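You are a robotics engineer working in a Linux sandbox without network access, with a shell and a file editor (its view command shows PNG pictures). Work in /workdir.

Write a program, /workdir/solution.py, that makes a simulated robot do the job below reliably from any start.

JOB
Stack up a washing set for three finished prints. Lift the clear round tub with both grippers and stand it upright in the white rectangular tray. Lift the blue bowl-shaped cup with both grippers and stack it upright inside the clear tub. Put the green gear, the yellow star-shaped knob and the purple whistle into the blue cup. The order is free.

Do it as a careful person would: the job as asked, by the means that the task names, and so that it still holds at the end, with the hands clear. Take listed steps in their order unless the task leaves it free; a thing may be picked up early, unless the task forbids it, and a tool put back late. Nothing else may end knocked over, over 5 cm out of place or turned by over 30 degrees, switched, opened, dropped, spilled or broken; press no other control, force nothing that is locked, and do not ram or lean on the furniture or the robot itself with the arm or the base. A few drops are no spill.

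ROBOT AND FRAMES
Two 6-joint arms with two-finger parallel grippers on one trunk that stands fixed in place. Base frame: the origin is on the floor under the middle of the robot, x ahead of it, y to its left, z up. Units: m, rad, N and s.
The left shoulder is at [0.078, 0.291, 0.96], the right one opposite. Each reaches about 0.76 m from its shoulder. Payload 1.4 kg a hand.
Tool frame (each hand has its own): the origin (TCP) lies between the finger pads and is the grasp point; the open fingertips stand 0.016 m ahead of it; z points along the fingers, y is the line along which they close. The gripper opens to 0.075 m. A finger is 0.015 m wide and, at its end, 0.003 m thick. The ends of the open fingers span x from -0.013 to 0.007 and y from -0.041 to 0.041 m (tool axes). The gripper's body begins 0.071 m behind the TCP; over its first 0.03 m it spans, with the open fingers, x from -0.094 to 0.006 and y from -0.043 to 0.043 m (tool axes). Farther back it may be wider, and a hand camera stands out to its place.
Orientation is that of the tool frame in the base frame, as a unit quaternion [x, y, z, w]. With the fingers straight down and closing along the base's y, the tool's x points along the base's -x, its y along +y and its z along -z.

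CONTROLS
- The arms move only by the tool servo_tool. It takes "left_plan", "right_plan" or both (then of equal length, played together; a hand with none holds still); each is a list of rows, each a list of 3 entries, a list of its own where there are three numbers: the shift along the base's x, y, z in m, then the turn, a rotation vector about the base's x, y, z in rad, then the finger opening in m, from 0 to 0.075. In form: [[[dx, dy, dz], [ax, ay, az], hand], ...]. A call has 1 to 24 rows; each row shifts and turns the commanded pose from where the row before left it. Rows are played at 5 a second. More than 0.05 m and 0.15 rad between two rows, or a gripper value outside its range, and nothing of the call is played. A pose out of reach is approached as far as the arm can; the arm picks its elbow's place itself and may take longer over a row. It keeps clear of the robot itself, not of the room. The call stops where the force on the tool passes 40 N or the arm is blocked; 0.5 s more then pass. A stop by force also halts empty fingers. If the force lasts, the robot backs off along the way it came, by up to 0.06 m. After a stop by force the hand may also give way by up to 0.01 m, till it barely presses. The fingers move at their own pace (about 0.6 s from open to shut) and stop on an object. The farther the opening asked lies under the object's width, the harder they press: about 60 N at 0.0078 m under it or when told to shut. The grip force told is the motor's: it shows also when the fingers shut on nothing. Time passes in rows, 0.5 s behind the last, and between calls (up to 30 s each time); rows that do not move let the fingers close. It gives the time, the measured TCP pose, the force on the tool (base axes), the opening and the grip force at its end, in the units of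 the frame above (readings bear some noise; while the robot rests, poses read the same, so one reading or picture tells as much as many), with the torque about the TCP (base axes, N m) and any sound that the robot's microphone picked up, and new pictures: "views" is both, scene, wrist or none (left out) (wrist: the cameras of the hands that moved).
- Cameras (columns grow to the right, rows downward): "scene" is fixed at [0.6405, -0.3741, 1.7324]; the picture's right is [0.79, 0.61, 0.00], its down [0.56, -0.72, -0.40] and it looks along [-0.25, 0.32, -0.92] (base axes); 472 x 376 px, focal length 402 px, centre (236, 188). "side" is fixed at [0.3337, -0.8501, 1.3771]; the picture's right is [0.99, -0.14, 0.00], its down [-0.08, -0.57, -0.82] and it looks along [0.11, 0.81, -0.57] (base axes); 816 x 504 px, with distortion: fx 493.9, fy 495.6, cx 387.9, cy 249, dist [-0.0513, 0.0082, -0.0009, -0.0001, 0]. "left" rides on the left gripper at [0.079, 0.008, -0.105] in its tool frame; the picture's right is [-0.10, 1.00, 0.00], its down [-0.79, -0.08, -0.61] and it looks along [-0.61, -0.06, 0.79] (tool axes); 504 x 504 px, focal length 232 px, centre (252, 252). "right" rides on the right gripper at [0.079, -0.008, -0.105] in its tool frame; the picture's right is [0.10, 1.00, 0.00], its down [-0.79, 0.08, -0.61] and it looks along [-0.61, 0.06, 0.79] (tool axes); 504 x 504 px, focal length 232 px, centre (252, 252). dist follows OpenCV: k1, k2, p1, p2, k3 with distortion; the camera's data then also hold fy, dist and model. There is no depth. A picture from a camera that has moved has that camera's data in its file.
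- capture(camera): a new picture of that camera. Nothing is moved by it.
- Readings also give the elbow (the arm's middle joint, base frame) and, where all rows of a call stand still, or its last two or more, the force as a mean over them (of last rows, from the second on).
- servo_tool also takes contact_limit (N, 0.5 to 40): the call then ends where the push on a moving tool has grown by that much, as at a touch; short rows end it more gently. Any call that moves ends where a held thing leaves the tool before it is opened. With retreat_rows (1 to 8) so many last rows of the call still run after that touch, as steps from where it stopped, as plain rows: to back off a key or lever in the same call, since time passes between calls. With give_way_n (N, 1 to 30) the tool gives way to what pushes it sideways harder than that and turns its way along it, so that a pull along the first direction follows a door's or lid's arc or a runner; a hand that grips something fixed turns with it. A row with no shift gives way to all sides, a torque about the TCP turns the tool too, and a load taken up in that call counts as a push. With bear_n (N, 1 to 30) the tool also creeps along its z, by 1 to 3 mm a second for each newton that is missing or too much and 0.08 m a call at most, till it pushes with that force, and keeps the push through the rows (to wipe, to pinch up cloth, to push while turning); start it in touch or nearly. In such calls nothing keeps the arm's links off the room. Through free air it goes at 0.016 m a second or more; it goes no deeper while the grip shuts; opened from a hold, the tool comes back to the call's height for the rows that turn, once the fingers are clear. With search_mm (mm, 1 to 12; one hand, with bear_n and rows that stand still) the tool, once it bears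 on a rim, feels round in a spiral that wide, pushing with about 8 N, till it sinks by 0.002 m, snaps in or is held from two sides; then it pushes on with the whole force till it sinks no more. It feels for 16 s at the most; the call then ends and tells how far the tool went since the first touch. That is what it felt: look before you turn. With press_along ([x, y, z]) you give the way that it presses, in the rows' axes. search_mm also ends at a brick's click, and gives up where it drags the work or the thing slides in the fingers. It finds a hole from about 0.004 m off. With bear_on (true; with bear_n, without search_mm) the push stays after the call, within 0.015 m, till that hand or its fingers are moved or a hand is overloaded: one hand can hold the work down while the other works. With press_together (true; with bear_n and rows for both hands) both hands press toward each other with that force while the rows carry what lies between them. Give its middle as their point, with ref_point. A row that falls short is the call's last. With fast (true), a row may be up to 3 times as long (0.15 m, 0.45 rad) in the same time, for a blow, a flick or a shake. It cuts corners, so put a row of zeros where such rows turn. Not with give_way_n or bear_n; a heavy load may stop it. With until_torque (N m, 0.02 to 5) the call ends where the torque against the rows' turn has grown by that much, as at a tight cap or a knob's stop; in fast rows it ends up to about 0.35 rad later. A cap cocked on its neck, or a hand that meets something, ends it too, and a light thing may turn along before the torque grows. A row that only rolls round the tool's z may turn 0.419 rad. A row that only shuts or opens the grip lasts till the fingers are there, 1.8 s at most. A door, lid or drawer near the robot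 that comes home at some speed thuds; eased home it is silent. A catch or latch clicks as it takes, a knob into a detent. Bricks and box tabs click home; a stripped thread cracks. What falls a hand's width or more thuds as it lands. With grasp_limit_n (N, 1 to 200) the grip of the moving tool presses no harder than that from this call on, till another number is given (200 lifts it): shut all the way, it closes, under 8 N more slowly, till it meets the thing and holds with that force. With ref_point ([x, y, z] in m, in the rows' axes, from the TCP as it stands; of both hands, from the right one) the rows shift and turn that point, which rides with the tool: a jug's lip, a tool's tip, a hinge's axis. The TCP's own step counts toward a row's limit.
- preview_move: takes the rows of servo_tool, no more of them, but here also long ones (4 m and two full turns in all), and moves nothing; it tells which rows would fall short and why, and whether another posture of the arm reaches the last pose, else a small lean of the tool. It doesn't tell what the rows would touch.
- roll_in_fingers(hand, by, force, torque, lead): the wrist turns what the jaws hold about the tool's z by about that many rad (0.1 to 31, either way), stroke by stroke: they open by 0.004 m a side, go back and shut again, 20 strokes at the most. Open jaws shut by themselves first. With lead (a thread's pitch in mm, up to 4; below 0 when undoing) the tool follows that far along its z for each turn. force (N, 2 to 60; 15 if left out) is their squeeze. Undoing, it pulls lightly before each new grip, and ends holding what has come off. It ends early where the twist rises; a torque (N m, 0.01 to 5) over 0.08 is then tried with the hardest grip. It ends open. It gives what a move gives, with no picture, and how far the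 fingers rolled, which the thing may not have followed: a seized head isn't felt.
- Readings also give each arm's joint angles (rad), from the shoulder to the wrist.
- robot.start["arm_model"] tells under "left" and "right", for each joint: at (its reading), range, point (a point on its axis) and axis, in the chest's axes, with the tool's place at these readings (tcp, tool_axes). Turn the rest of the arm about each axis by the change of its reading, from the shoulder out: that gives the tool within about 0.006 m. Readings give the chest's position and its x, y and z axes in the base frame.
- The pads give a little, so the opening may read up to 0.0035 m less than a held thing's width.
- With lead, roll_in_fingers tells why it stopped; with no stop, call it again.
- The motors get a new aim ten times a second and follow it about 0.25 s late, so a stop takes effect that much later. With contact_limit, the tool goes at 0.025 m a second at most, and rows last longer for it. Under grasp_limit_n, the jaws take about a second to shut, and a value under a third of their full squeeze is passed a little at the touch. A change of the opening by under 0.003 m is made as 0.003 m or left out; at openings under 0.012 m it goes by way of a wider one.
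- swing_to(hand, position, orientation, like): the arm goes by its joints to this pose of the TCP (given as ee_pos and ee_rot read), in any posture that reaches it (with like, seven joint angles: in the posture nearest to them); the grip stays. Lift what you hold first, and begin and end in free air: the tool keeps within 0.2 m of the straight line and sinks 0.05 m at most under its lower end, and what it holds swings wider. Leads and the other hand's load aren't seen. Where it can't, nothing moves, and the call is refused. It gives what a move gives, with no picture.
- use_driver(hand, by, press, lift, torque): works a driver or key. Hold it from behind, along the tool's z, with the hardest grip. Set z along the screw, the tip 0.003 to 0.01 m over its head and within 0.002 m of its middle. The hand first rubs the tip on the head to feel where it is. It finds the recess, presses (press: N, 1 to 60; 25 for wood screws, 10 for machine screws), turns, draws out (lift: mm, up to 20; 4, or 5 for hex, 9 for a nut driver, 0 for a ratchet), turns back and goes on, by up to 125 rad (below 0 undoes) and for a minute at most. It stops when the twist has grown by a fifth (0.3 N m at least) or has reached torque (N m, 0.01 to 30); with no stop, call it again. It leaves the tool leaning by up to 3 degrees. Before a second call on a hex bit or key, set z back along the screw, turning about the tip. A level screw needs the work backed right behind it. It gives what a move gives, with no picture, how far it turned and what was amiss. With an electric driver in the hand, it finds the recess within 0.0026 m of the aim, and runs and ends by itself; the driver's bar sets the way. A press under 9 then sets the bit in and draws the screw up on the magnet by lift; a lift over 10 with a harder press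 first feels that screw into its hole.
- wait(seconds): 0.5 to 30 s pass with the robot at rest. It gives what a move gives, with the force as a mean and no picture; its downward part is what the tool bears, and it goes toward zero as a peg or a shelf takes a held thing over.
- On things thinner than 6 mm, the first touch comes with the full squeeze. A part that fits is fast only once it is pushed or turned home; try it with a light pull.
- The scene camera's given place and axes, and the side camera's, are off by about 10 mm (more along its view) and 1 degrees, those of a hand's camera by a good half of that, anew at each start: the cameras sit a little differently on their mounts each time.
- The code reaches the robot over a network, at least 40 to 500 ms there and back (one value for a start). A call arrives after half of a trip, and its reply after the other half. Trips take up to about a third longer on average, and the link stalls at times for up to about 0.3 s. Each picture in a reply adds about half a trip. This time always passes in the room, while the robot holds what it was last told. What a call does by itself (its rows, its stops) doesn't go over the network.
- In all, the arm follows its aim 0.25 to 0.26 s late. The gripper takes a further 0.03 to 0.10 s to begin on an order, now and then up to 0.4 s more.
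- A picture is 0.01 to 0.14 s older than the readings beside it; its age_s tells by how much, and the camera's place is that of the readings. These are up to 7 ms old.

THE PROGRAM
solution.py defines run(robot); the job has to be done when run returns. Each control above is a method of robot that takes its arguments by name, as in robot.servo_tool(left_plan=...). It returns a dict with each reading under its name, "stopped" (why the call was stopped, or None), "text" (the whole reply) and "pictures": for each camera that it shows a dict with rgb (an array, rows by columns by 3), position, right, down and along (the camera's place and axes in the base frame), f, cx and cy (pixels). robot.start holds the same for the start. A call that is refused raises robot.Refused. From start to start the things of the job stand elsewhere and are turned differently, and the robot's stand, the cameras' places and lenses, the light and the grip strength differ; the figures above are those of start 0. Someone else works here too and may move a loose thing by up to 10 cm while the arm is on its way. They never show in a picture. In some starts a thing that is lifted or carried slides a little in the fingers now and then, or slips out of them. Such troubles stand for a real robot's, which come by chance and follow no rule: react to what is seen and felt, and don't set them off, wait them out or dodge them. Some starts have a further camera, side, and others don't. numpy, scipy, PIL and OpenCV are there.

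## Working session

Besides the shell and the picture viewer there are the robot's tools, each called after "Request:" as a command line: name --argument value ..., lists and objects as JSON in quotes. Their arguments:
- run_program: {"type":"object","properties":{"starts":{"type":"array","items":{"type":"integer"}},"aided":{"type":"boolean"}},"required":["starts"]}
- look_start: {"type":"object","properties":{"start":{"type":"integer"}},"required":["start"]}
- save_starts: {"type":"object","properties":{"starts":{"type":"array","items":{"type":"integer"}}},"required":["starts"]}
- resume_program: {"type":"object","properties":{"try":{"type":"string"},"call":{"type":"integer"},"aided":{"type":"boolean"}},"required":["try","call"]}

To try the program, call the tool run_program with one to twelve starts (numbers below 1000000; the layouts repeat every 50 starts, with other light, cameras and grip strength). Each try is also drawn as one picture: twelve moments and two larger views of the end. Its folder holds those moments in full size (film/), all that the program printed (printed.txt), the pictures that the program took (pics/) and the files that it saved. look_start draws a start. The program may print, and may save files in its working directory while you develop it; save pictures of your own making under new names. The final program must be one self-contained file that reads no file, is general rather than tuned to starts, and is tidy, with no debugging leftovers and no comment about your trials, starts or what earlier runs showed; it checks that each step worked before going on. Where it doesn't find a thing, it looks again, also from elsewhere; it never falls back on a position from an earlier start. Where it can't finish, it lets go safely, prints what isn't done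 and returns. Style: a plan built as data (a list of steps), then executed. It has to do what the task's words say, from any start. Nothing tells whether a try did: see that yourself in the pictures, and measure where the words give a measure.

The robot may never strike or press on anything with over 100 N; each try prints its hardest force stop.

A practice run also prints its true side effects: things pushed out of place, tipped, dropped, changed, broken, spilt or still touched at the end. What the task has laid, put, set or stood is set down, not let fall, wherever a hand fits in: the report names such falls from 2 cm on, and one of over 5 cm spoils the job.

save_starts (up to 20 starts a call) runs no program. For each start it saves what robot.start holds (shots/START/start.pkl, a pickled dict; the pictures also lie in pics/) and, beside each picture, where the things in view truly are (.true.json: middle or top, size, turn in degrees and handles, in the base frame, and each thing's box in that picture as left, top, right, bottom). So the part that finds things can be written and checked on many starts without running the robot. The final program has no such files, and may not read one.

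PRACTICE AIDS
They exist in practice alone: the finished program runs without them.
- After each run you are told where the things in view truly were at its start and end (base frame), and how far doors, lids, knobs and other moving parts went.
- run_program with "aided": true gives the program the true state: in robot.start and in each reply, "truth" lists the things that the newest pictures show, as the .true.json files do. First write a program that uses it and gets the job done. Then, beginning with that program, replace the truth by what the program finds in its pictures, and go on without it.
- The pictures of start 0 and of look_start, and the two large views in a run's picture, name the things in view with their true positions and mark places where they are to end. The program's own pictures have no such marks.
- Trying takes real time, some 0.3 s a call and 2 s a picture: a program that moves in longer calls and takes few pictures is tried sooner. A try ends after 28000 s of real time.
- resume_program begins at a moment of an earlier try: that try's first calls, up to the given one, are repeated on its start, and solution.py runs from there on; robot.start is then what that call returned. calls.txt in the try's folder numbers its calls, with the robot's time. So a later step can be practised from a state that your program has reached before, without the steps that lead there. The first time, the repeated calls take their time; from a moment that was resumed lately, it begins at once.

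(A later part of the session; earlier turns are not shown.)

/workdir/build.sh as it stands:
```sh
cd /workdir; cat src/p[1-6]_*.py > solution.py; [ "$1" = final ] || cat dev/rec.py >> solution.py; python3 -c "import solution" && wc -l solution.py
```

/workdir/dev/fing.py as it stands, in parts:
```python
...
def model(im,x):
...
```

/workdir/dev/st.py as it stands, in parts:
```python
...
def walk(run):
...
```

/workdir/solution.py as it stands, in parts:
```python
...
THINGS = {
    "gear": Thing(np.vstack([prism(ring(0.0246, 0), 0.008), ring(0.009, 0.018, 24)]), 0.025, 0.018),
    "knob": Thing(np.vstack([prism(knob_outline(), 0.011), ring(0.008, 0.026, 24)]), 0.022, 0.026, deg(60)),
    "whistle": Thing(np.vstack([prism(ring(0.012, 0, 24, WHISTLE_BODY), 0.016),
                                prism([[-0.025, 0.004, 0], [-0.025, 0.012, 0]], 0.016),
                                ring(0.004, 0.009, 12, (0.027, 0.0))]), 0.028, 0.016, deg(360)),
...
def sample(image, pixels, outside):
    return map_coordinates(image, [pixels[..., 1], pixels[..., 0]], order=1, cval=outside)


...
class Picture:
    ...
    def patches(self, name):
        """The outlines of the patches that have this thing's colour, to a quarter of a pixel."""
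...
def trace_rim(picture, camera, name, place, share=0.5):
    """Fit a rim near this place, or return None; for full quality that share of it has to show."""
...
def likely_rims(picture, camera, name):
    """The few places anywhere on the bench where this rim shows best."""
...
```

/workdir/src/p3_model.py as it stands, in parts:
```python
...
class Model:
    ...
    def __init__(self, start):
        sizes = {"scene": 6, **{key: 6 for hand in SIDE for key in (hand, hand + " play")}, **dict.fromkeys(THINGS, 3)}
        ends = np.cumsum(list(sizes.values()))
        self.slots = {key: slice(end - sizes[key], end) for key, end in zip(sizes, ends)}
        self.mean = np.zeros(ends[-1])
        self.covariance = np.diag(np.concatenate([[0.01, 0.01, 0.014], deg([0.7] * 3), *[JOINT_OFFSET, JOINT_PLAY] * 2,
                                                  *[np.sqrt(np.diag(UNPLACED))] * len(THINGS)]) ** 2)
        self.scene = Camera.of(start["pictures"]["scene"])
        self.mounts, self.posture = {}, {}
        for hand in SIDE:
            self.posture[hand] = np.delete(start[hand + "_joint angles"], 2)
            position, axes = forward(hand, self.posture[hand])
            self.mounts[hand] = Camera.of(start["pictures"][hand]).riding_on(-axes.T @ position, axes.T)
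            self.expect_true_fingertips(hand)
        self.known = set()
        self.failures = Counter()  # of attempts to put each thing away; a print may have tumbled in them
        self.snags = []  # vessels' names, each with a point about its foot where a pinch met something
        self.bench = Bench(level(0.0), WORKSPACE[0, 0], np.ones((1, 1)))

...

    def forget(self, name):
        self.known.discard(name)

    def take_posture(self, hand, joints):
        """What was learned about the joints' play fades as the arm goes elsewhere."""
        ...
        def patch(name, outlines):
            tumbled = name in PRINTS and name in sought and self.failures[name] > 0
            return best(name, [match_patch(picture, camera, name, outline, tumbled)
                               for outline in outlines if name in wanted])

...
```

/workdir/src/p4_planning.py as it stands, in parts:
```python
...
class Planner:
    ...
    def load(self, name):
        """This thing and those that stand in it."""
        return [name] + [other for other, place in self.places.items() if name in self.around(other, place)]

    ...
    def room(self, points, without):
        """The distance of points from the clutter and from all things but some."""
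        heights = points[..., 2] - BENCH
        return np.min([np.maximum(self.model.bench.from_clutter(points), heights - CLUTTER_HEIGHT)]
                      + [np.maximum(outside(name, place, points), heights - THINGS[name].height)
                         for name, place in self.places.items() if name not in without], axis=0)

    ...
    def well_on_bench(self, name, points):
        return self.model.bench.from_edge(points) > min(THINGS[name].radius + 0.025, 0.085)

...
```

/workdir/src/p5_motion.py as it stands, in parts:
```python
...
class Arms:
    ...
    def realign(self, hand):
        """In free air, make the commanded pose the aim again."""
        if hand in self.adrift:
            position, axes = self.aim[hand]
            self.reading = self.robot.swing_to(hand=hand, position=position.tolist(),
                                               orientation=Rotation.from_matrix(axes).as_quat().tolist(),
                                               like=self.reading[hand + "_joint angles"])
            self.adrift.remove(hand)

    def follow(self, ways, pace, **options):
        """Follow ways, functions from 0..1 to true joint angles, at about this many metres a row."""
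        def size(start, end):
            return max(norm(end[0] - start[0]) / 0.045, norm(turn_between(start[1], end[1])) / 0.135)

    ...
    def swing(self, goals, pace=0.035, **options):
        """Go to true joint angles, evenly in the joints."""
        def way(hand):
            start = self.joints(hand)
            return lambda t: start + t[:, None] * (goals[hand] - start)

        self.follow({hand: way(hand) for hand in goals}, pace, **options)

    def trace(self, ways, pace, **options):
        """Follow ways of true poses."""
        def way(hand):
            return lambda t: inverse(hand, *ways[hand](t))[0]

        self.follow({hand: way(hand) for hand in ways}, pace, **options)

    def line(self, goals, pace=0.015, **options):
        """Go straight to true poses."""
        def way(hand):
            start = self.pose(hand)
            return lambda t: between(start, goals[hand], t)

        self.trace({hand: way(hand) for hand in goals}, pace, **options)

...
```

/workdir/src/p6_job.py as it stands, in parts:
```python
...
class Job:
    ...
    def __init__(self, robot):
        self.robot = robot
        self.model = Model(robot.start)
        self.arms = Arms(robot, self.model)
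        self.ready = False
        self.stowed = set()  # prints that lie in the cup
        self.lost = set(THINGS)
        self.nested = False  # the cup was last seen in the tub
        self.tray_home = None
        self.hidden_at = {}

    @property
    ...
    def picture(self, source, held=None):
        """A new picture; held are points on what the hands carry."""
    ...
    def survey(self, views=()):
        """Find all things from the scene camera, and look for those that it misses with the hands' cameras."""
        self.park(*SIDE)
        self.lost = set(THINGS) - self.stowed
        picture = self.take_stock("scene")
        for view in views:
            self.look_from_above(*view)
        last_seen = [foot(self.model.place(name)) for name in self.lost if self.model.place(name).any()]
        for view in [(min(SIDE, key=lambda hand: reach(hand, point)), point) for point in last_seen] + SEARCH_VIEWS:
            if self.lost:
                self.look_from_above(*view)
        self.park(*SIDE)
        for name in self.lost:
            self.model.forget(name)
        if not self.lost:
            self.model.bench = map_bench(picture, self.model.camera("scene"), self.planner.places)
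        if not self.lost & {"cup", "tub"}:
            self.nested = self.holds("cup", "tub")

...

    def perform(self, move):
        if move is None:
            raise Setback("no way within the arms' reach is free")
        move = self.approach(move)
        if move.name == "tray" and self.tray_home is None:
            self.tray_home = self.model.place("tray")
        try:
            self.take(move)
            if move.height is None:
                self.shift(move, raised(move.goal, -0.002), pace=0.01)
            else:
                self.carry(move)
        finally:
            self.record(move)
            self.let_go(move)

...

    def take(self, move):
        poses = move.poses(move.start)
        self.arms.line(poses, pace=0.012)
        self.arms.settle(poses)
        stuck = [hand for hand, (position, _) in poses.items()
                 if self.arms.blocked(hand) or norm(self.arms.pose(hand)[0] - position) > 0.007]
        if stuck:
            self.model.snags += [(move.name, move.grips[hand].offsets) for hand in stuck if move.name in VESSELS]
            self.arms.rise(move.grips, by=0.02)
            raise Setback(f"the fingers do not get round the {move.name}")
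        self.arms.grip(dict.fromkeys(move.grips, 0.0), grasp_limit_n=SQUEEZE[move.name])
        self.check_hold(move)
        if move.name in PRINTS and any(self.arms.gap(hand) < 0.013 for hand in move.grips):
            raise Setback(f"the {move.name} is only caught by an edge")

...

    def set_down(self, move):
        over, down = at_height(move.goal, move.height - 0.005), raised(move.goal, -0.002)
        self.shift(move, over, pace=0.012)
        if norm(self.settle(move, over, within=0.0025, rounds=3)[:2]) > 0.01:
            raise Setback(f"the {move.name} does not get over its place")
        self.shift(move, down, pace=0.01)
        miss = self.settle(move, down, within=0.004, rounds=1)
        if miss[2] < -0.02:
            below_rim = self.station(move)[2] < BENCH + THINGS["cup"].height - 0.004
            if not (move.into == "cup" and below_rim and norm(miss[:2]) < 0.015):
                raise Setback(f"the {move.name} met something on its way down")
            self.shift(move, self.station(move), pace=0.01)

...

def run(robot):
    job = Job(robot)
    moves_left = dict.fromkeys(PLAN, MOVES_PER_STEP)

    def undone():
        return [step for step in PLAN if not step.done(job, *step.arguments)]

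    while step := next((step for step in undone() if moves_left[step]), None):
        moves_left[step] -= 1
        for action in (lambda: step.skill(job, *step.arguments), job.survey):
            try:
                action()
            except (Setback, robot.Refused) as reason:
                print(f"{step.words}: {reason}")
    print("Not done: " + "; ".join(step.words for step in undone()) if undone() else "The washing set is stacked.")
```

```bash
cd /workdir && python3 - <<'E'
def sub(f,a,b,n=1):
    s=open(f).read(); assert s.count(a)==n,(f,a,s.count(a)); open(f,'w').write(s.replace(a,b))
sub('src/p5_motion.py','''            position, axes = self.aim[hand]
            self.reading = self.robot.swing_to(hand=hand, position=position.tolist(),
                                               orientation=Rotation.from_matrix(axes).as_quat().tolist(),
                                               like=self.reading[hand + "_joint angles"])
            self.adrift.remove(hand)
''','''            self.adrift.remove(hand)
            position, axes = self.aim[hand]
            self.reading = self.robot.swing_to(hand=hand, position=position.tolist(),
                                               orientation=Rotation.from_matrix(axes).as_quat().tolist(),
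                                               like=self.reading[hand + "_joint angles"])
''')
E
sh build.sh final; awk 'length>120{print FILENAME":"FNR": "$0}' src/*.py; python3 - <<'E'
import ast,re,collections
s=open('/workdir/solution.py').read(); t=ast.parse(s); W=collections.Counter(re.findall(r'\w+',s))
names=set()
for n in ast.walk(t):
    if isinstance(n,(ast.FunctionDef,ast.ClassDef)): names.add(n.name)
    if isinstance(n,ast.Name) and isinstance(n.ctx,ast.Store): names.add(n.id)
    if isinstance(n,ast.Attribute) and isinstance(n.ctx,ast.Store): names.add(n.attr)
    if isinstance(n,ast.arg): names.add(n.arg)
print([n for n in names if W[n]<2])
for f in ast.walk(t):
    if isinstance(f,ast.FunctionDef):
        loads={n.id for n in ast.walk(f) if isinstance(n,ast.Name) and isinstance(n.ctx,ast.Load)}
        un=[a.arg for a in f.args.args if a.arg not in loads and a.arg not in('self','cls')]+[n.id for n in ast.walk(f) if isinstance(n,ast.Name) and isinstance(n.ctx,ast.Store) and n.id not in loads and n.id!='_']
        if un: print(f.name,un)
E
grep -n "options" src/p5_motion.py src/p6_job.py; grep -n "contact_limit\|truth\|open(" solution.py
```

```text
1639 solution.py
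src/p3_model.py:139:             patches |= patch(name, [outline for outline in picture.patches(name) if sample(mouth, outline, 0).mean() < 0.5])
src/p3_model.py:147:                     traces += [trace_rim(picture, camera, name, place, 0.7) for place in likely_rims(picture, camera, name)]
src/p4_planning.py:291:         spots = spots[(self.room(spots, self.load(name)) > THINGS[name].radius + 0.02) & self.well_on_bench(name, spots)]
['__getitem__', 'run']
src/p5_motion.py:50:    def play(self, commands, rest=1, **options):
src/p5_motion.py:62:            self.reading = self.robot.servo_tool(views="none", **plans, **options)
src/p5_motion.py:78:    def follow(self, ways, pace, **options):
src/p5_motion.py:96:        self.play({hand: commands(hand, t) for hand in ways}, **options)
src/p5_motion.py:98:    def swing(self, goals, pace=0.035, **options):
src/p5_motion.py:104:        self.follow({hand: way(hand) for hand in goals}, pace, **options)
src/p5_motion.py:106:    def trace(self, ways, pace, **options):
src/p5_motion.py:111:        self.follow({hand: way(hand) for hand in ways}, pace, **options)
src/p5_motion.py:113:    def line(self, goals, pace=0.015, **options):
src/p5_motion.py:119:        self.trace({hand: way(hand) for hand in goals}, pace, **options)
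src/p5_motion.py:158:    def grip(self, openings, **options):
src/p5_motion.py:160:        self.play({hand: [] for hand in openings}, rest=3, **options)
```

```bash
cd /workdir && python3 - <<'E'
def sub(f,a,b,n=1):
    s=open(f).read(); assert s.count(a)==n,(f,a,s.count(a)); open(f,'w').write(s.replace(a,b))
f='src/p5_motion.py'
sub(f,"def follow(self, ways, pace, **options)","def follow(self, ways, pace)")
sub(f,"for hand in ways}, **options)","for hand in ways})")
sub(f,'''    def swing(self, goals, pace=0.035, **options):''','''    def swing(self, goals):''')
sub(f,"self.follow({hand: way(hand) for hand in goals}, pace, **options)","self.follow({hand: way(hand) for hand in goals}, pace=0.035)")
sub(f,"def trace(self, ways, pace, **options)","def trace(self, ways, pace)")
sub(f,"pace, **options)","pace)",2)
sub(f,"def line(self, goals, pace=0.015, **options)","def line(self, goals, pace)")
f='src/p3_model.py'
sub(f,'''            patches |= patch(name, [outline for outline in picture.patches(name) if sample(mouth, outline, 0).mean() < 0.5])
''','''            outlines = [outline for outline in picture.patches(name) if sample(mouth, outline, 0).mean() < 0.5]
            patches |= patch(name, outlines)
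''')
sub(f,'''                    traces += [trace_rim(picture, camera, name, place, 0.7) for place in likely_rims(picture, camera, name)]
''','''                    traces += [trace_rim(picture, camera, name, place, share=0.7)
                               for place in likely_rims(picture, camera, name)]
''')
sub('src/p4_planning.py','''        spots = spots[(self.room(spots, self.load(name)) > THINGS[name].radius + 0.02) & self.well_on_bench(name, spots)]
''','''        spots = spots[self.well_on_bench(name, spots)]
        spots = spots[self.room(spots, self.load(name)) > THINGS[name].radius + 0.02]
''')
sub('src/p6_job.py','''        for name in self.lost:
            self.model.forget(name)
''','''        self.model.known -= self.lost
''')
sub('src/p6_job.py',"self.model.forget(name)","self.model.known.discard(name)")
sub('src/p3_model.py','''    def forget(self, name):
        self.known.discard(name)

''','')
sub('src/p3_model.py','''        self.known = set()
''','''        self.known = set()  # the things whose places are believed
''')
sub('src/p6_job.py','''        self.tray_home = None
        self.hidden_at = {}
''','''        self.tray_home = None  # where the tray stood before it was slid
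        self.hidden_at = {}  # where a look from close by missed a thing once; if it is still there, the hand hides it
''')
sub('src/p6_job.py','''    def set_down(self, move):
''','''    def set_down(self, move):
        """Lower the thing to its goal; a print that meets the pile below the cup's rim has arrived."""
''')
sub('src/p6_job.py','''    def take(self, move):
''','''    def take(self, move):
        """Lower the fingers round the thing, shut them, and check that they hold it."""
''')
sub('src/p6_job.py','''    def perform(self, move):
''','''    def perform(self, move):
        """Take a thing, slide or carry it, and let it go whatever happens."""
''')
sub('src/p6_job.py','''def run(robot):
''','''def run(robot):
    """Work on the first step that is not done, and look at the whole bench again after every move."""
''')
E
grep -n "\.line(" src/*.py | grep -v "pace="; grep -n forget src/*.py dev/rec.py; sh build.sh final; awk 'length>120' solution.py; grep -n -B3 "^# -----" solution.py | cat -A | cut -c1-50; sh build.sh
```

```text
1642 solution.py
13-from scipy.ndimage import map_coordinates$
14-from scipy.spatial.transform import Rotation$
15-$
16:# ---------------------------------------------
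--$
228-    return estimate, np.linalg.inv(information
229-$
230-$
231:# --------------------------------------------
--$
601-    return mount.nudged(error), agreement(resi
602-$
603-$
604:# --------------------------------------------
--$
751-        return found | self.update(source, rim
752-$
753-$
754:# --------------------------------------------
--$
1136-    return (room >= np.minimum(0.014, room[0]
1137-$
1138-$
1139:# -------------------------------------------
--$
1298-        self.play({hand: [] for hand in openi
1299-$
1300-$
1301:# -------------------------------------------
--$
1601-        return "tray" not in self.lost and no
1602-$
1603-$
1604:# -------------------------------------------
1688 solution.py
```

Request:
run_program --starts '[20,21,22,23,24,25,26,27,28,29]'

```text
start 20: the program ran to its end; ended at 379 s after 178 calls; force stops 0; side effects: none; picture: runs/021_start20/film.png
truly, at the start (base frame, m): wash tub middle [0.59, -0.059, 0.795], turned 73.0 degrees; done output tray top [0.513, -0.406, 0.753], turned 4.0 degrees; weighing cup middle [0.689, 0.155, 0.78], turned 99.0 degrees; wash tub top [0.59, -0.059, 0.752], turned 73.0 degrees; printed gear middle [0.446, -0.03, 0.759], turned 109.0 degrees; printed knob middle [0.529, -0.178, 0.763], turned 163.0 degrees; printed whistle middle [0.428, 0.159, 0.758], turned -153.0 degrees; output tray middle [0.513, -0.406, 0.77], turned 4.0 degrees
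truly, at the end (base frame, m): wash tub middle [0.476, -0.407, 0.799], turned 71.0 degrees; done output tray top [0.514, -0.403, 0.753], turned 4.0 degrees; weighing cup middle [0.48, -0.404, 0.788], turned 122.0 degrees; wash tub top [0.476, -0.407, 0.756], turned 71.0 degrees; printed gear middle [0.483, -0.409, 0.771], turned 134.0 degrees; printed knob middle [0.462, -0.398, 0.805], turned 179.0 degrees; printed whistle middle [0.473, -0.402, 0.787], turned -150.0 degrees; output tray middle [0.514, -0.403, 0.77], turned 4.0 degrees
truly, parts that move: hot air gun trigger slides from 0 (shut) to 6 (open) mm: -0 at the start, -0 to -0 on the way, -0 at the end; red roller wheel crush rib slides from 0 (shut) to 6 (open) mm: 0 at the start, 0 to 0 on the way, 0 at the end; white roller wheel crush rib slides from 0 (shut) to 6 (open) mm: 0 at the start, 0 to 0 on the way, 0 at the end; insert press power switch turns from -7 (shut) to 7 (open) degrees: -7 at the start, -7 to -7 on the way, -7 at the end; yellow housing pilot wall slides from 0 (shut) to 6 (open) mm: 0 at the start, 0 to 0 on the way, 0 at the end; teal housing pilot wall slides from 0 (shut) to 6 (open) mm: 0 at the start, 0 to 0 on the way, 0 at the end
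The washing set is stacked.
cpu 25

start 21: the program ran to its end; ended at 690 s after 363 calls; force stops 0; side effects: none; picture: runs/021_start21/film.png
truly, at the start (base frame, m): wash tub middle [0.644, -0.173, 0.795], turned -177.0 degrees; done output tray top [0.601, -0.467, 0.753], turned -168.0 degrees; weighing cup middle [0.537, 0.163, 0.78], turned -153.0 degrees; wash tub top [0.644, -0.173, 0.752], turned -177.0 degrees; printed gear middle [0.518, -0.027, 0.759], turned 27.0 degrees; printed knob middle [0.505, -0.206, 0.763], turned 128.0 degrees; printed whistle middle [0.663, 0.086, 0.758], turned -40.0 degrees
truly, at the end (base frame, m): wash tub middle [0.575, -0.477, 0.799], turned 132.0 degrees; done output tray top [0.608, -0.461, 0.753], turned -167.0 degrees; weighing cup middle [0.532, 0.081, 0.78], turned -164.0 degrees; wash tub top [0.575, -0.477, 0.756], turned 132.0 degrees; printed gear middle [0.529, 0.076, 0.763], turned 15.0 degrees; printed knob middle [0.522, 0.093, 0.79], turned 130.0 degrees; printed whistle middle [0.539, 0.083, 0.771], turned -17.0 degrees; output tray middle [0.608, -0.461, 0.77], turned -167.0 degrees
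truly, parts that move: red roller wheel crush rib slides from 0 (shut) to 6 (open) mm: 0 at the start, 0 to 0 on the way, 0 at the end; white roller wheel crush rib slides from 0 (shut) to 6 (open) mm: 0 at the start, 0 to 0 on the way, 0 at the end; insert press power switch turns from -7 (shut) to 7 (open) degrees: -7 at the start, -7 to -7 on the way, -7 at the end; filament dryer material dial turns from 0 (shut) to 120 (open) degrees: 0 at the start, 0 to 0 on the way, 0 at the end; hot air gun trigger slides from 0 (shut) to 6 (open) mm: -0 at the start, -0 to -0 on the way, -0 at the end
put the whistle into the cup: stopped in row 10 (left hand): the held thing left the tool; the commanded pose is now the measured one
put the whistle into the cup: the fingers do not get round the whistle
put the knob into the cup: the knob has moved
stack the cup in the tub: the fingers do not get round the tub
stack the cup in the tub: the fingers do not get round the cup
stack the cup in the tub: the fingers do not get round the cup
stack the cup in the tub: the fingers do not get round the cup
stand the tub in the tray: the fingers do not get round the tub
stand the tub in the tray: the fingers do not get round the tub
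stand the tub in the tray: the fingers do not get round the tub
Not done: stack the cup in the tub
cpu 61

start 22: the program ran to its end; ended at 388 s after 195 calls; force stops 0; side effects: none; picture: runs/021_start22/film.png
truly, at the start (base frame, m): wash tub middle [0.62, -0.038, 0.795], turned 103.0 degrees; done output tray top [0.626, -0.313, 0.753], turned -123.0 degrees; weighing cup middle [0.689, 0.133, 0.78], turned -67.0 degrees; wash tub top [0.62, -0.038, 0.752], turned 103.0 degrees; printed gear middle [0.581, 0.152, 0.759], turned -107.0 degrees; printed knob middle [0.474, -0.113, 0.763], turned 111.0 degrees; printed whistle middle [0.62, 0.273, 0.758], turned -47.0 degrees; output tray middle [0.626, -0.313, 0.77], turned -123.0 degrees
truly, at the end (base frame, m): wash tub middle [0.647, -0.281, 0.799], turned 109.0 degrees; done output tray top [0.628, -0.31, 0.753], turned -122.0 degrees; weighing cup middle [0.654, -0.276, 0.788], turned -48.0 degrees; wash tub top [0.647, -0.281, 0.756], turned 109.0 degrees; printed gear middle [0.656, -0.279, 0.771], turned -85.0 degrees; printed knob middle [0.671, -0.274, 0.808], turned 129.0 degrees; printed whistle middle [0.662, -0.275, 0.789], turned -22.0 degrees
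truly, parts that move: red roller wheel crush rib slides from 0 (shut) to 6 (open) mm: 0 at the start, 0 to 0 on the way, 0 at the end; white roller wheel crush rib slides from 0 (shut) to 6 (open) mm: 0 at the start, 0 to 0 on the way, 0 at the end; insert press power switch turns from -7 (shut) to 7 (open) degrees: -7 at the start, -7 to -7 on the way, -7 at the end; hot air gun trigger slides from 0 (shut) to 6 (open) mm: -0 at the start, -0 to -0 on the way, -0 at the end
The washing set is stacked.
cpu 32

start 23: the program ran to its end; ended at 345 s after 149 calls; force stops 0; side effects: none; picture: runs/021_start23/film.png
truly, at the start (base frame, m): wash tub middle [0.639, -0.016, 0.795], turned 6.0 degrees; done output tray top [0.542, -0.244, 0.753], turned 72.0 degrees; weighing cup middle [0.668, 0.119, 0.78], turned 123.0 degrees; wash tub top [0.639, -0.016, 0.752], turned 6.0 degrees; printed gear middle [0.5, 0.125, 0.759], turned -132.0 degrees; printed knob middle [0.509, -0.029, 0.763], turned 60.0 degrees; printed whistle middle [0.553, 0.312, 0.758], turned -169.0 degrees; output tray middle [0.542, -0.244, 0.77], turned 72.0 degrees
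truly, at the end (base frame, m): wash tub middle [0.549, -0.212, 0.799], turned 3.0 degrees; done output tray top [0.542, -0.244, 0.753], turned 72.0 degrees; weighing cup middle [0.549, -0.213, 0.788], turned 137.0 degrees; wash tub top [0.549, -0.212, 0.756], turned 3.0 degrees; printed gear middle [0.546, -0.207, 0.771], turned -115.0 degrees; printed knob middle [0.554, -0.228, 0.787], turned 61.0 degrees; printed whistle middle [0.541, -0.193, 0.787], turned -147.0 degrees; output tray middle [0.542, -0.244, 0.77], turned 72.0 degrees
truly, parts that move: red roller wheel crush rib slides from 0 (shut) to 6 (open) mm: 0 at the start, 0 to 0 on the way, 0 at the end; white roller wheel crush rib slides from 0 (shut) to 6 (open) mm: 0 at the start, 0 to 0 on the way, 0 at the end; insert press power switch turns from -7 (shut) to 7 (open) degrees: -7 at the start, -7 to -7 on the way, -7 at the end; teal housing pilot wall slides from 0 (shut) to 6 (open) mm: 0 at the start, 0 to 0 on the way, 0 at the end
stack the cup in the tub: the tub is not held
The washing set is stacked.
cpu 21

start 24: the program ran to its end; ended at 307 s after 149 calls; force stops 0; side effects: none; picture: runs/021_start24/film.png
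truly, at the start (base frame, m): wash tub middle [0.583, -0.052, 0.795], turned 93.0 degrees; done output tray top [0.476, -0.295, 0.753], turned 79.0 degrees; weighing cup middle [0.702, 0.142, 0.78], turned 3.0 degrees; wash tub top [0.583, -0.052, 0.752], turned 93.0 degrees; printed gear middle [0.58, 0.065, 0.759], turned 152.0 degrees; printed knob middle [0.432, -0.1, 0.763], turned -16.0 degrees; printed whistle middle [0.47, 0.054, 0.758], turned -148.0 degrees; output tray middle [0.476, -0.295, 0.77], turned 79.0 degrees
truly, at the end (base frame, m): wash tub middle [0.478, -0.261, 0.799], turned 87.0 degrees; done output tray top [0.476, -0.295, 0.753], turned 79.0 degrees; weighing cup middle [0.489, -0.258, 0.788], turned -4.0 degrees; wash tub top [0.478, -0.261, 0.756], turned 87.0 degrees; printed gear middle [0.489, -0.264, 0.771], turned 138.0 degrees; printed knob middle [0.498, -0.245, 0.787], turned -17.0 degrees; printed whistle middle [0.481, -0.268, 0.778], turned 162.0 degrees; output tray middle [0.476, -0.295, 0.77], turned 79.0 degrees
truly, parts that move: hot air gun trigger slides from 0 (shut) to 6 (open) mm: -0 at the start, -0 to -0 on the way, -0 at the end; red roller wheel crush rib slides from 0 (shut) to 6 (open) mm: 0 at the start, 0 to 0 on the way, 0 at the end; white roller wheel crush rib slides from 0 (shut) to 6 (open) mm: 0 at the start, 0 to 0 on the way, 0 at the end; insert press power switch turns from -7 (shut) to 7 (open) degrees: -7 at the start, -7 to -7 on the way, -7 at the end; yellow housing pilot wall slides from 0 (shut) to 6 (open) mm: 0 at the start, 0 to 0 on the way, 0 at the end
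The washing set is stacked.
cpu 21

start 25: the program ran to its end; ended at 320 s after 159 calls; force stops 0; side effects: none; picture: runs/021_start25/film.png
truly, at the start (base frame, m): wash tub middle [0.66, 0.034, 0.795], turned -176.0 degrees; done output tray top [0.616, -0.268, 0.753], turned -165.0 degrees; weighing cup middle [0.631, 0.327, 0.78], turned 19.0 degrees; wash tub top [0.66, 0.034, 0.752], turned -176.0 degrees; printed gear middle [0.537, 0.086, 0.759], turned -106.0 degrees; printed knob middle [0.51, -0.032, 0.763], turned -32.0 degrees; printed whistle middle [0.528, 0.29, 0.758], turned -140.0 degrees; output tray middle [0.616, -0.268, 0.77], turned -165.0 degrees
truly, at the end (base frame, m): wash tub middle [0.59, -0.275, 0.799], turned -175.0 degrees; done output tray top [0.618, -0.262, 0.753], turned -164.0 degrees; weighing cup middle [0.595, -0.279, 0.788], turned 56.0 degrees; wash tub top [0.59, -0.275, 0.756], turned -175.0 degrees; printed gear middle [0.597, -0.276, 0.771], turned -73.0 degrees; printed knob middle [0.593, -0.275, 0.809], turned 1.0 degrees; printed whistle middle [0.596, -0.272, 0.788], turned -130.0 degrees; output tray middle [0.618, -0.262, 0.77], turned -164.0 degrees
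truly, parts that move: red roller wheel crush rib slides from 0 (shut) to 6 (open) mm: 0 at the start, 0 to 0 on the way, 0 at the end; white roller wheel crush rib slides from 0 (shut) to 6 (open) mm: 0 at the start, 0 to 0 on the way, 0 at the end; insert press power switch turns from -7 (shut) to 7 (open) degrees: -7 at the start, -7 to -7 on the way, -7 at the end; filament dryer material dial turns from 0 (shut) to 120 (open) degrees: 0 at the start, 0 to 0 on the way, 0 at the end
The washing set is stacked.
cpu 26

start 26: the program ran to its end; ended at 287 s after 128 calls; force stops 0; side effects: none; picture: runs/021_start26/film.png
truly, at the start (base frame, m): wash tub middle [0.544, -0.027, 0.795], turned 83.0 degrees; done output tray top [0.521, -0.276, 0.753], turned 98.0 degrees; weighing cup middle [0.471, 0.19, 0.78], turned -92.0 degrees; wash tub top [0.544, -0.027, 0.752], turned 83.0 degrees; printed gear middle [0.431, -0.006, 0.759], turned -82.0 degrees; printed knob middle [0.425, -0.076, 0.763], turned -83.0 degrees; printed whistle middle [0.515, 0.093, 0.758], turned 166.0 degrees; output tray middle [0.521, -0.276, 0.77], turned 98.0 degrees; desiccant pod middle [0.647, -0.205, 0.781], turned 80.0 degrees; ball bearing middle [0.638, -0.065, 0.753], turned 0.0 degrees; ball bearing middle [0.642, -0.015, 0.753], turned 0.0 degrees
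truly, at the end (base frame, m): wash tub middle [0.519, -0.245, 0.799], turned 85.0 degrees; done output tray top [0.521, -0.276, 0.753], turned 98.0 degrees; weighing cup middle [0.522, -0.244, 0.788], turned -51.0 degrees; wash tub top [0.519, -0.245, 0.756], turned 85.0 degrees; printed gear middle [0.522, -0.245, 0.771], turned -43.0 degrees; printed knob middle [0.521, -0.249, 0.809], turned -41.0 degrees; printed whistle middle [0.528, -0.244, 0.788], turned -153.0 degrees; output tray middle [0.521, -0.276, 0.77], turned 98.0 degrees
truly, parts that move: white roller wheel crush rib slides from 0 (shut) to 6 (open) mm: 0 at the start, 0 to 0 on the way, 0 at the end; red roller wheel crush rib slides from 0 (shut) to 6 (open) mm: 0 at the start, 0 to 0 on the way, 0 at the end
The washing set is stacked.
cpu 19

start 27: the program ran to its end; ended at 351 s after 168 calls; force stops 0; side effects: none; picture: runs/021_start27/film.png
truly, at the start (base frame, m): wash tub middle [0.588, -0.076, 0.795], turned -100.0 degrees; done output tray top [0.591, -0.294, 0.753], turned 91.0 degrees; weighing cup middle [0.608, 0.164, 0.78], turned -165.0 degrees; wash tub top [0.588, -0.076, 0.752], turned -100.0 degrees; printed gear middle [0.504, 0.159, 0.759], turned 166.0 degrees; printed knob middle [0.434, 0.067, 0.763], turned -92.0 degrees; printed whistle middle [0.477, 0.265, 0.758], turned 60.0 degrees; output tray middle [0.591, -0.294, 0.77], turned 91.0 degrees
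truly, at the end (base frame, m): wash tub middle [0.585, -0.258, 0.799], turned -107.0 degrees; done output tray top [0.588, -0.293, 0.753], turned 91.0 degrees; weighing cup middle [0.594, -0.255, 0.788], turned -140.0 degrees; wash tub top [0.585, -0.258, 0.756], turned -107.0 degrees; printed gear middle [0.597, -0.256, 0.771], turned -169.0 degrees; printed knob middle [0.594, -0.256, 0.809], turned -66.0 degrees; printed whistle middle [0.599, -0.255, 0.788], turned 40.0 degrees; output tray middle [0.588, -0.293, 0.77], turned 91.0 degrees
truly, parts that move: hot air gun trigger slides from 0 (shut) to 6 (open) mm: -0 at the start, -0 to -0 on the way, -0 at the end; red roller wheel crush rib slides from 0 (shut) to 6 (open) mm: 0 at the start, 0 to 0 on the way, 0 at the end; white roller wheel crush rib slides from 0 (shut) to 6 (open) mm: 0 at the start, 0 to 0 on the way, 0 at the end; insert press power switch turns from -7 (shut) to 7 (open) degrees: -7 at the start, -7 to -7 on the way, -7 at the end; yellow housing pilot wall slides from 0 (shut) to 6 (open) mm: 0 at the start, 0 to 0 on the way, 0 at the end
The washing set is stacked.
cpu 23

start 28: the program ran to its end; ended at 294 s after 154 calls; force stops 0; side effects: none; picture: runs/021_start28/film.png
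truly, at the start (base frame, m): wash tub middle [0.692, 0.003, 0.795], turned 86.0 degrees; done output tray top [0.611, -0.192, 0.753], turned 171.0 degrees; weighing cup middle [0.719, 0.133, 0.78], turned 5.0 degrees; wash tub top [0.692, 0.003, 0.752], turned 86.0 degrees; printed gear middle [0.522, -0.007, 0.759], turned 3.0 degrees; printed knob middle [0.592, 0.112, 0.763], turned 101.0 degrees; printed whistle middle [0.642, 0.31, 0.758], turned 156.0 degrees; output tray middle [0.611, -0.192, 0.77], turned 171.0 degrees
truly, at the end (base frame, m): wash tub middle [0.574, -0.189, 0.799], turned 94.0 degrees; done output tray top [0.611, -0.192, 0.753], turned 171.0 degrees; weighing cup middle [0.581, -0.191, 0.788], turned 34.0 degrees; wash tub top [0.574, -0.189, 0.756], turned 94.0 degrees; printed gear middle [0.584, -0.188, 0.771], turned 31.0 degrees; printed knob middle [0.585, -0.189, 0.809], turned 131.0 degrees; printed whistle middle [0.588, -0.187, 0.788], turned -177.0 degrees; output tray middle [0.611, -0.192, 0.77], turned 171.0 degrees
truly, parts that move: yellow housing pilot wall slides from 0 (shut) to 6 (open) mm: 0 at the start, 0 to 0 on the way, 0 at the end; red roller wheel crush rib slides from 0 (shut) to 6 (open) mm: 0 at the start, 0 to 0 on the way, 0 at the end; insert press power switch turns from -7 (shut) to 7 (open) degrees: -7 at the start, -7 to -7 on the way, -7 at the end; filament dryer material dial turns from 0 (shut) to 120 (open) degrees: 0 at the start, 0 to 0 on the way, 0 at the end; white roller wheel crush rib slides from 0 (shut) to 6 (open) mm: 0 at the start, 0 to 0 on the way, 0 at the end; hot air gun trigger slides from 0 (shut) to 6 (open) mm: -0 at the start, -0 to -0 on the way, -0 at the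 end
The washing set is stacked.
cpu 21

start 29: the program ran to its end; ended at 261 s after 137 calls; force stops 0; side effects: none; picture: runs/021_start29/film.png
truly, at the start (base frame, m): wash tub middle [0.603, 0.097, 0.795], turned -174.0 degrees; done output tray top [0.5, -0.274, 0.753], turned 68.0 degrees; weighing cup middle [0.606, 0.228, 0.78], turned 109.0 degrees; wash tub top [0.603, 0.097, 0.752], turned -174.0 degrees; printed gear middle [0.448, 0.117, 0.759], turned -152.0 degrees; printed knob middle [0.431, -0.082, 0.763], turned 115.0 degrees; printed whistle middle [0.46, 0.3, 0.758], turned 151.0 degrees; output tray middle [0.5, -0.274, 0.77], turned 68.0 degrees
truly, at the end (base frame, m): wash tub middle [0.512, -0.245, 0.799], turned -178.0 degrees; done output tray top [0.5, -0.274, 0.753], turned 68.0 degrees; weighing cup middle [0.519, -0.244, 0.788], turned 127.0 degrees; wash tub top [0.512, -0.245, 0.756], turned -178.0 degrees; printed gear middle [0.521, -0.247, 0.771], turned -141.0 degrees; printed knob middle [0.521, -0.248, 0.809], turned 122.0 degrees; printed whistle middle [0.524, -0.247, 0.788], turned -171.0 degrees; output tray middle [0.5, -0.274, 0.77], turned 68.0 degrees
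truly, parts that move: yellow housing pilot wall slides from 0 (shut) to 6 (open) mm: 0 at the start, 0 to 0 on the way, 0 at the end; red roller wheel crush rib slides from 0 (shut) to 6 (open) mm: 0 at the start, 0 to 0 on the way, 0 at the end; white roller wheel crush rib slides from 0 (shut) to 6 (open) mm: 0 at the start, 0 to 0 on the way, 0 at the end; insert press power switch turns from -7 (shut) to 7 (open) degrees: -7 at the start, -7 to -7 on the way, -7 at the end
The washing set is stacked.
cpu 20
```

```bash
cd /workdir; ls; wc -l src/*.py solution.py; cat build.sh; python3 dev/show.py 021_start21 1 | head -120
```

```text
build.sh
crop.py
dev
mont.py
pics
runs
shots
solution.py
src
start0
tab.py
tile.py
v
   230 src/p1_geometry.py
   373 src/p2_vision.py
   150 src/p3_model.py
   385 src/p4_planning.py
   162 src/p5_motion.py
   342 src/p6_job.py
  1688 solution.py
  3330 total
cd /workdir; cat src/p[1-6]_*.py > solution.py; [ "$1" = final ] || cat dev/rec.py >> solution.py; python3 -c "import solution" && wc -l solution.py
== /workdir/runs/021_start21
18 32s carry gear [ 0.514 -0.026]->[0.533 0.164] z9 T0 ['l h-60 t30 l0'] c0.5
34 64s carry whistle [0.661 0.086]->[0.56  0.035] z0 T0 ['l h0 t45 l0'] c5.0
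41   !! stopped in row 10 (left hand): the held thing left the tool; the commanded pose is now the measured one
47 90s slide cup [0.533 0.166]->[0.53 0.2 ] z0 T0 ['l h-90 t20 l7'] c0.0
59 115s carry whistle [0.629 0.059]->[0.529 0.199] z30 T45 ['l h-20 t35 l0'] c5.1
65   !! the fingers do not get round the whistle
70 136s carry whistle [0.632 0.059]->[0.529 0.199] z28 T22 ['l h-20 t35 l0'] c4.1
90 172s carry knob [ 0.502 -0.205]->[ 0.5   -0.025] z0 T0 ['r h10 t20 l0'] c0.0
106 205s carry knob [ 0.504 -0.024]->[0.526 0.203] z33 T0 ['l h-40 t25 l0'] c0.1
109   !! the knob has moved
112 218s carry knob [0.509 0.031]->[0.526 0.204] z33 T0 ['l h-70 t20 l0'] c0.0
131 250s slide cup [0.526 0.206]->[0.53 0.08] z0 T0 ['l h-90 t20 l7'] c0.0
143 278s slide tub [ 0.641 -0.172]->[ 0.545 -0.055] z0 T0 ['r h53 t30 l-3'] c0.2
151   !! the fingers do not get round the tub
155 302s slide tub [ 0.641 -0.171]->[ 0.545 -0.055] z0 T0 ['r h-30 t30 l3'] c0.2
169 332s carry cup [0.528 0.086]->[ 0.56  -0.061] z20 T15 ['l h-30 t35 l-7', 'r h7 t35 l7'] c12.8
179   !! the fingers do not get round the cup
184 360s carry cup [0.528 0.086]->[ 0.559 -0.061] z20 T30 ['l h-45 t35 l-7', 'r h-22 t30 l12'] c13.6
194   !! the fingers do not get round the cup
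199 388s slide tub [ 0.554 -0.06 ]->[ 0.545 -0.085] z0 T0 ['r h-53 t20 l3'] c0.0
213 417s carry cup [0.528 0.086]->[ 0.557 -0.074] z26 T-15 ['l h22 t35 l-12', 'r h45 t40 l7'] c27.7
223   !! the fingers do not get round the cup
228 445s slide tray [ 0.598 -0.466]->[ 0.545 -0.25 ] z0 T0 ['r h12 t25 l0'] c0.1
244 477s carry tub [ 0.553 -0.074]->[ 0.519 -0.262] z13 T0 ['l h-22 t65 l-3', 'r h-7 t20 l3'] c4.6
254   !! the fingers do not get round the tub
262 510s carry tub [ 0.552 -0.076]->[ 0.518 -0.262] z13 T-30 ['l h-0 t65 l-3', 'r h15 t25 l3'] c4.9
272   !! the fingers do not get round the tub
280 543s carry tub [ 0.552 -0.075]->[ 0.518 -0.262] z13 T-45 ['l h22 t65 l-3', 'r h38 t30 l3'] c5.4
290   !! the fingers do not get round the tub
298 576s carry tub [ 0.552 -0.075]->[ 0.519 -0.262] z14 T-45 ['l h30 t65 l-7', 'r h60 t45 l3'] c7.1
334 638s slide tray [ 0.551 -0.254]->[ 0.597 -0.468] z0 T-0 ['r h12 t35 l0'] c5.0
```

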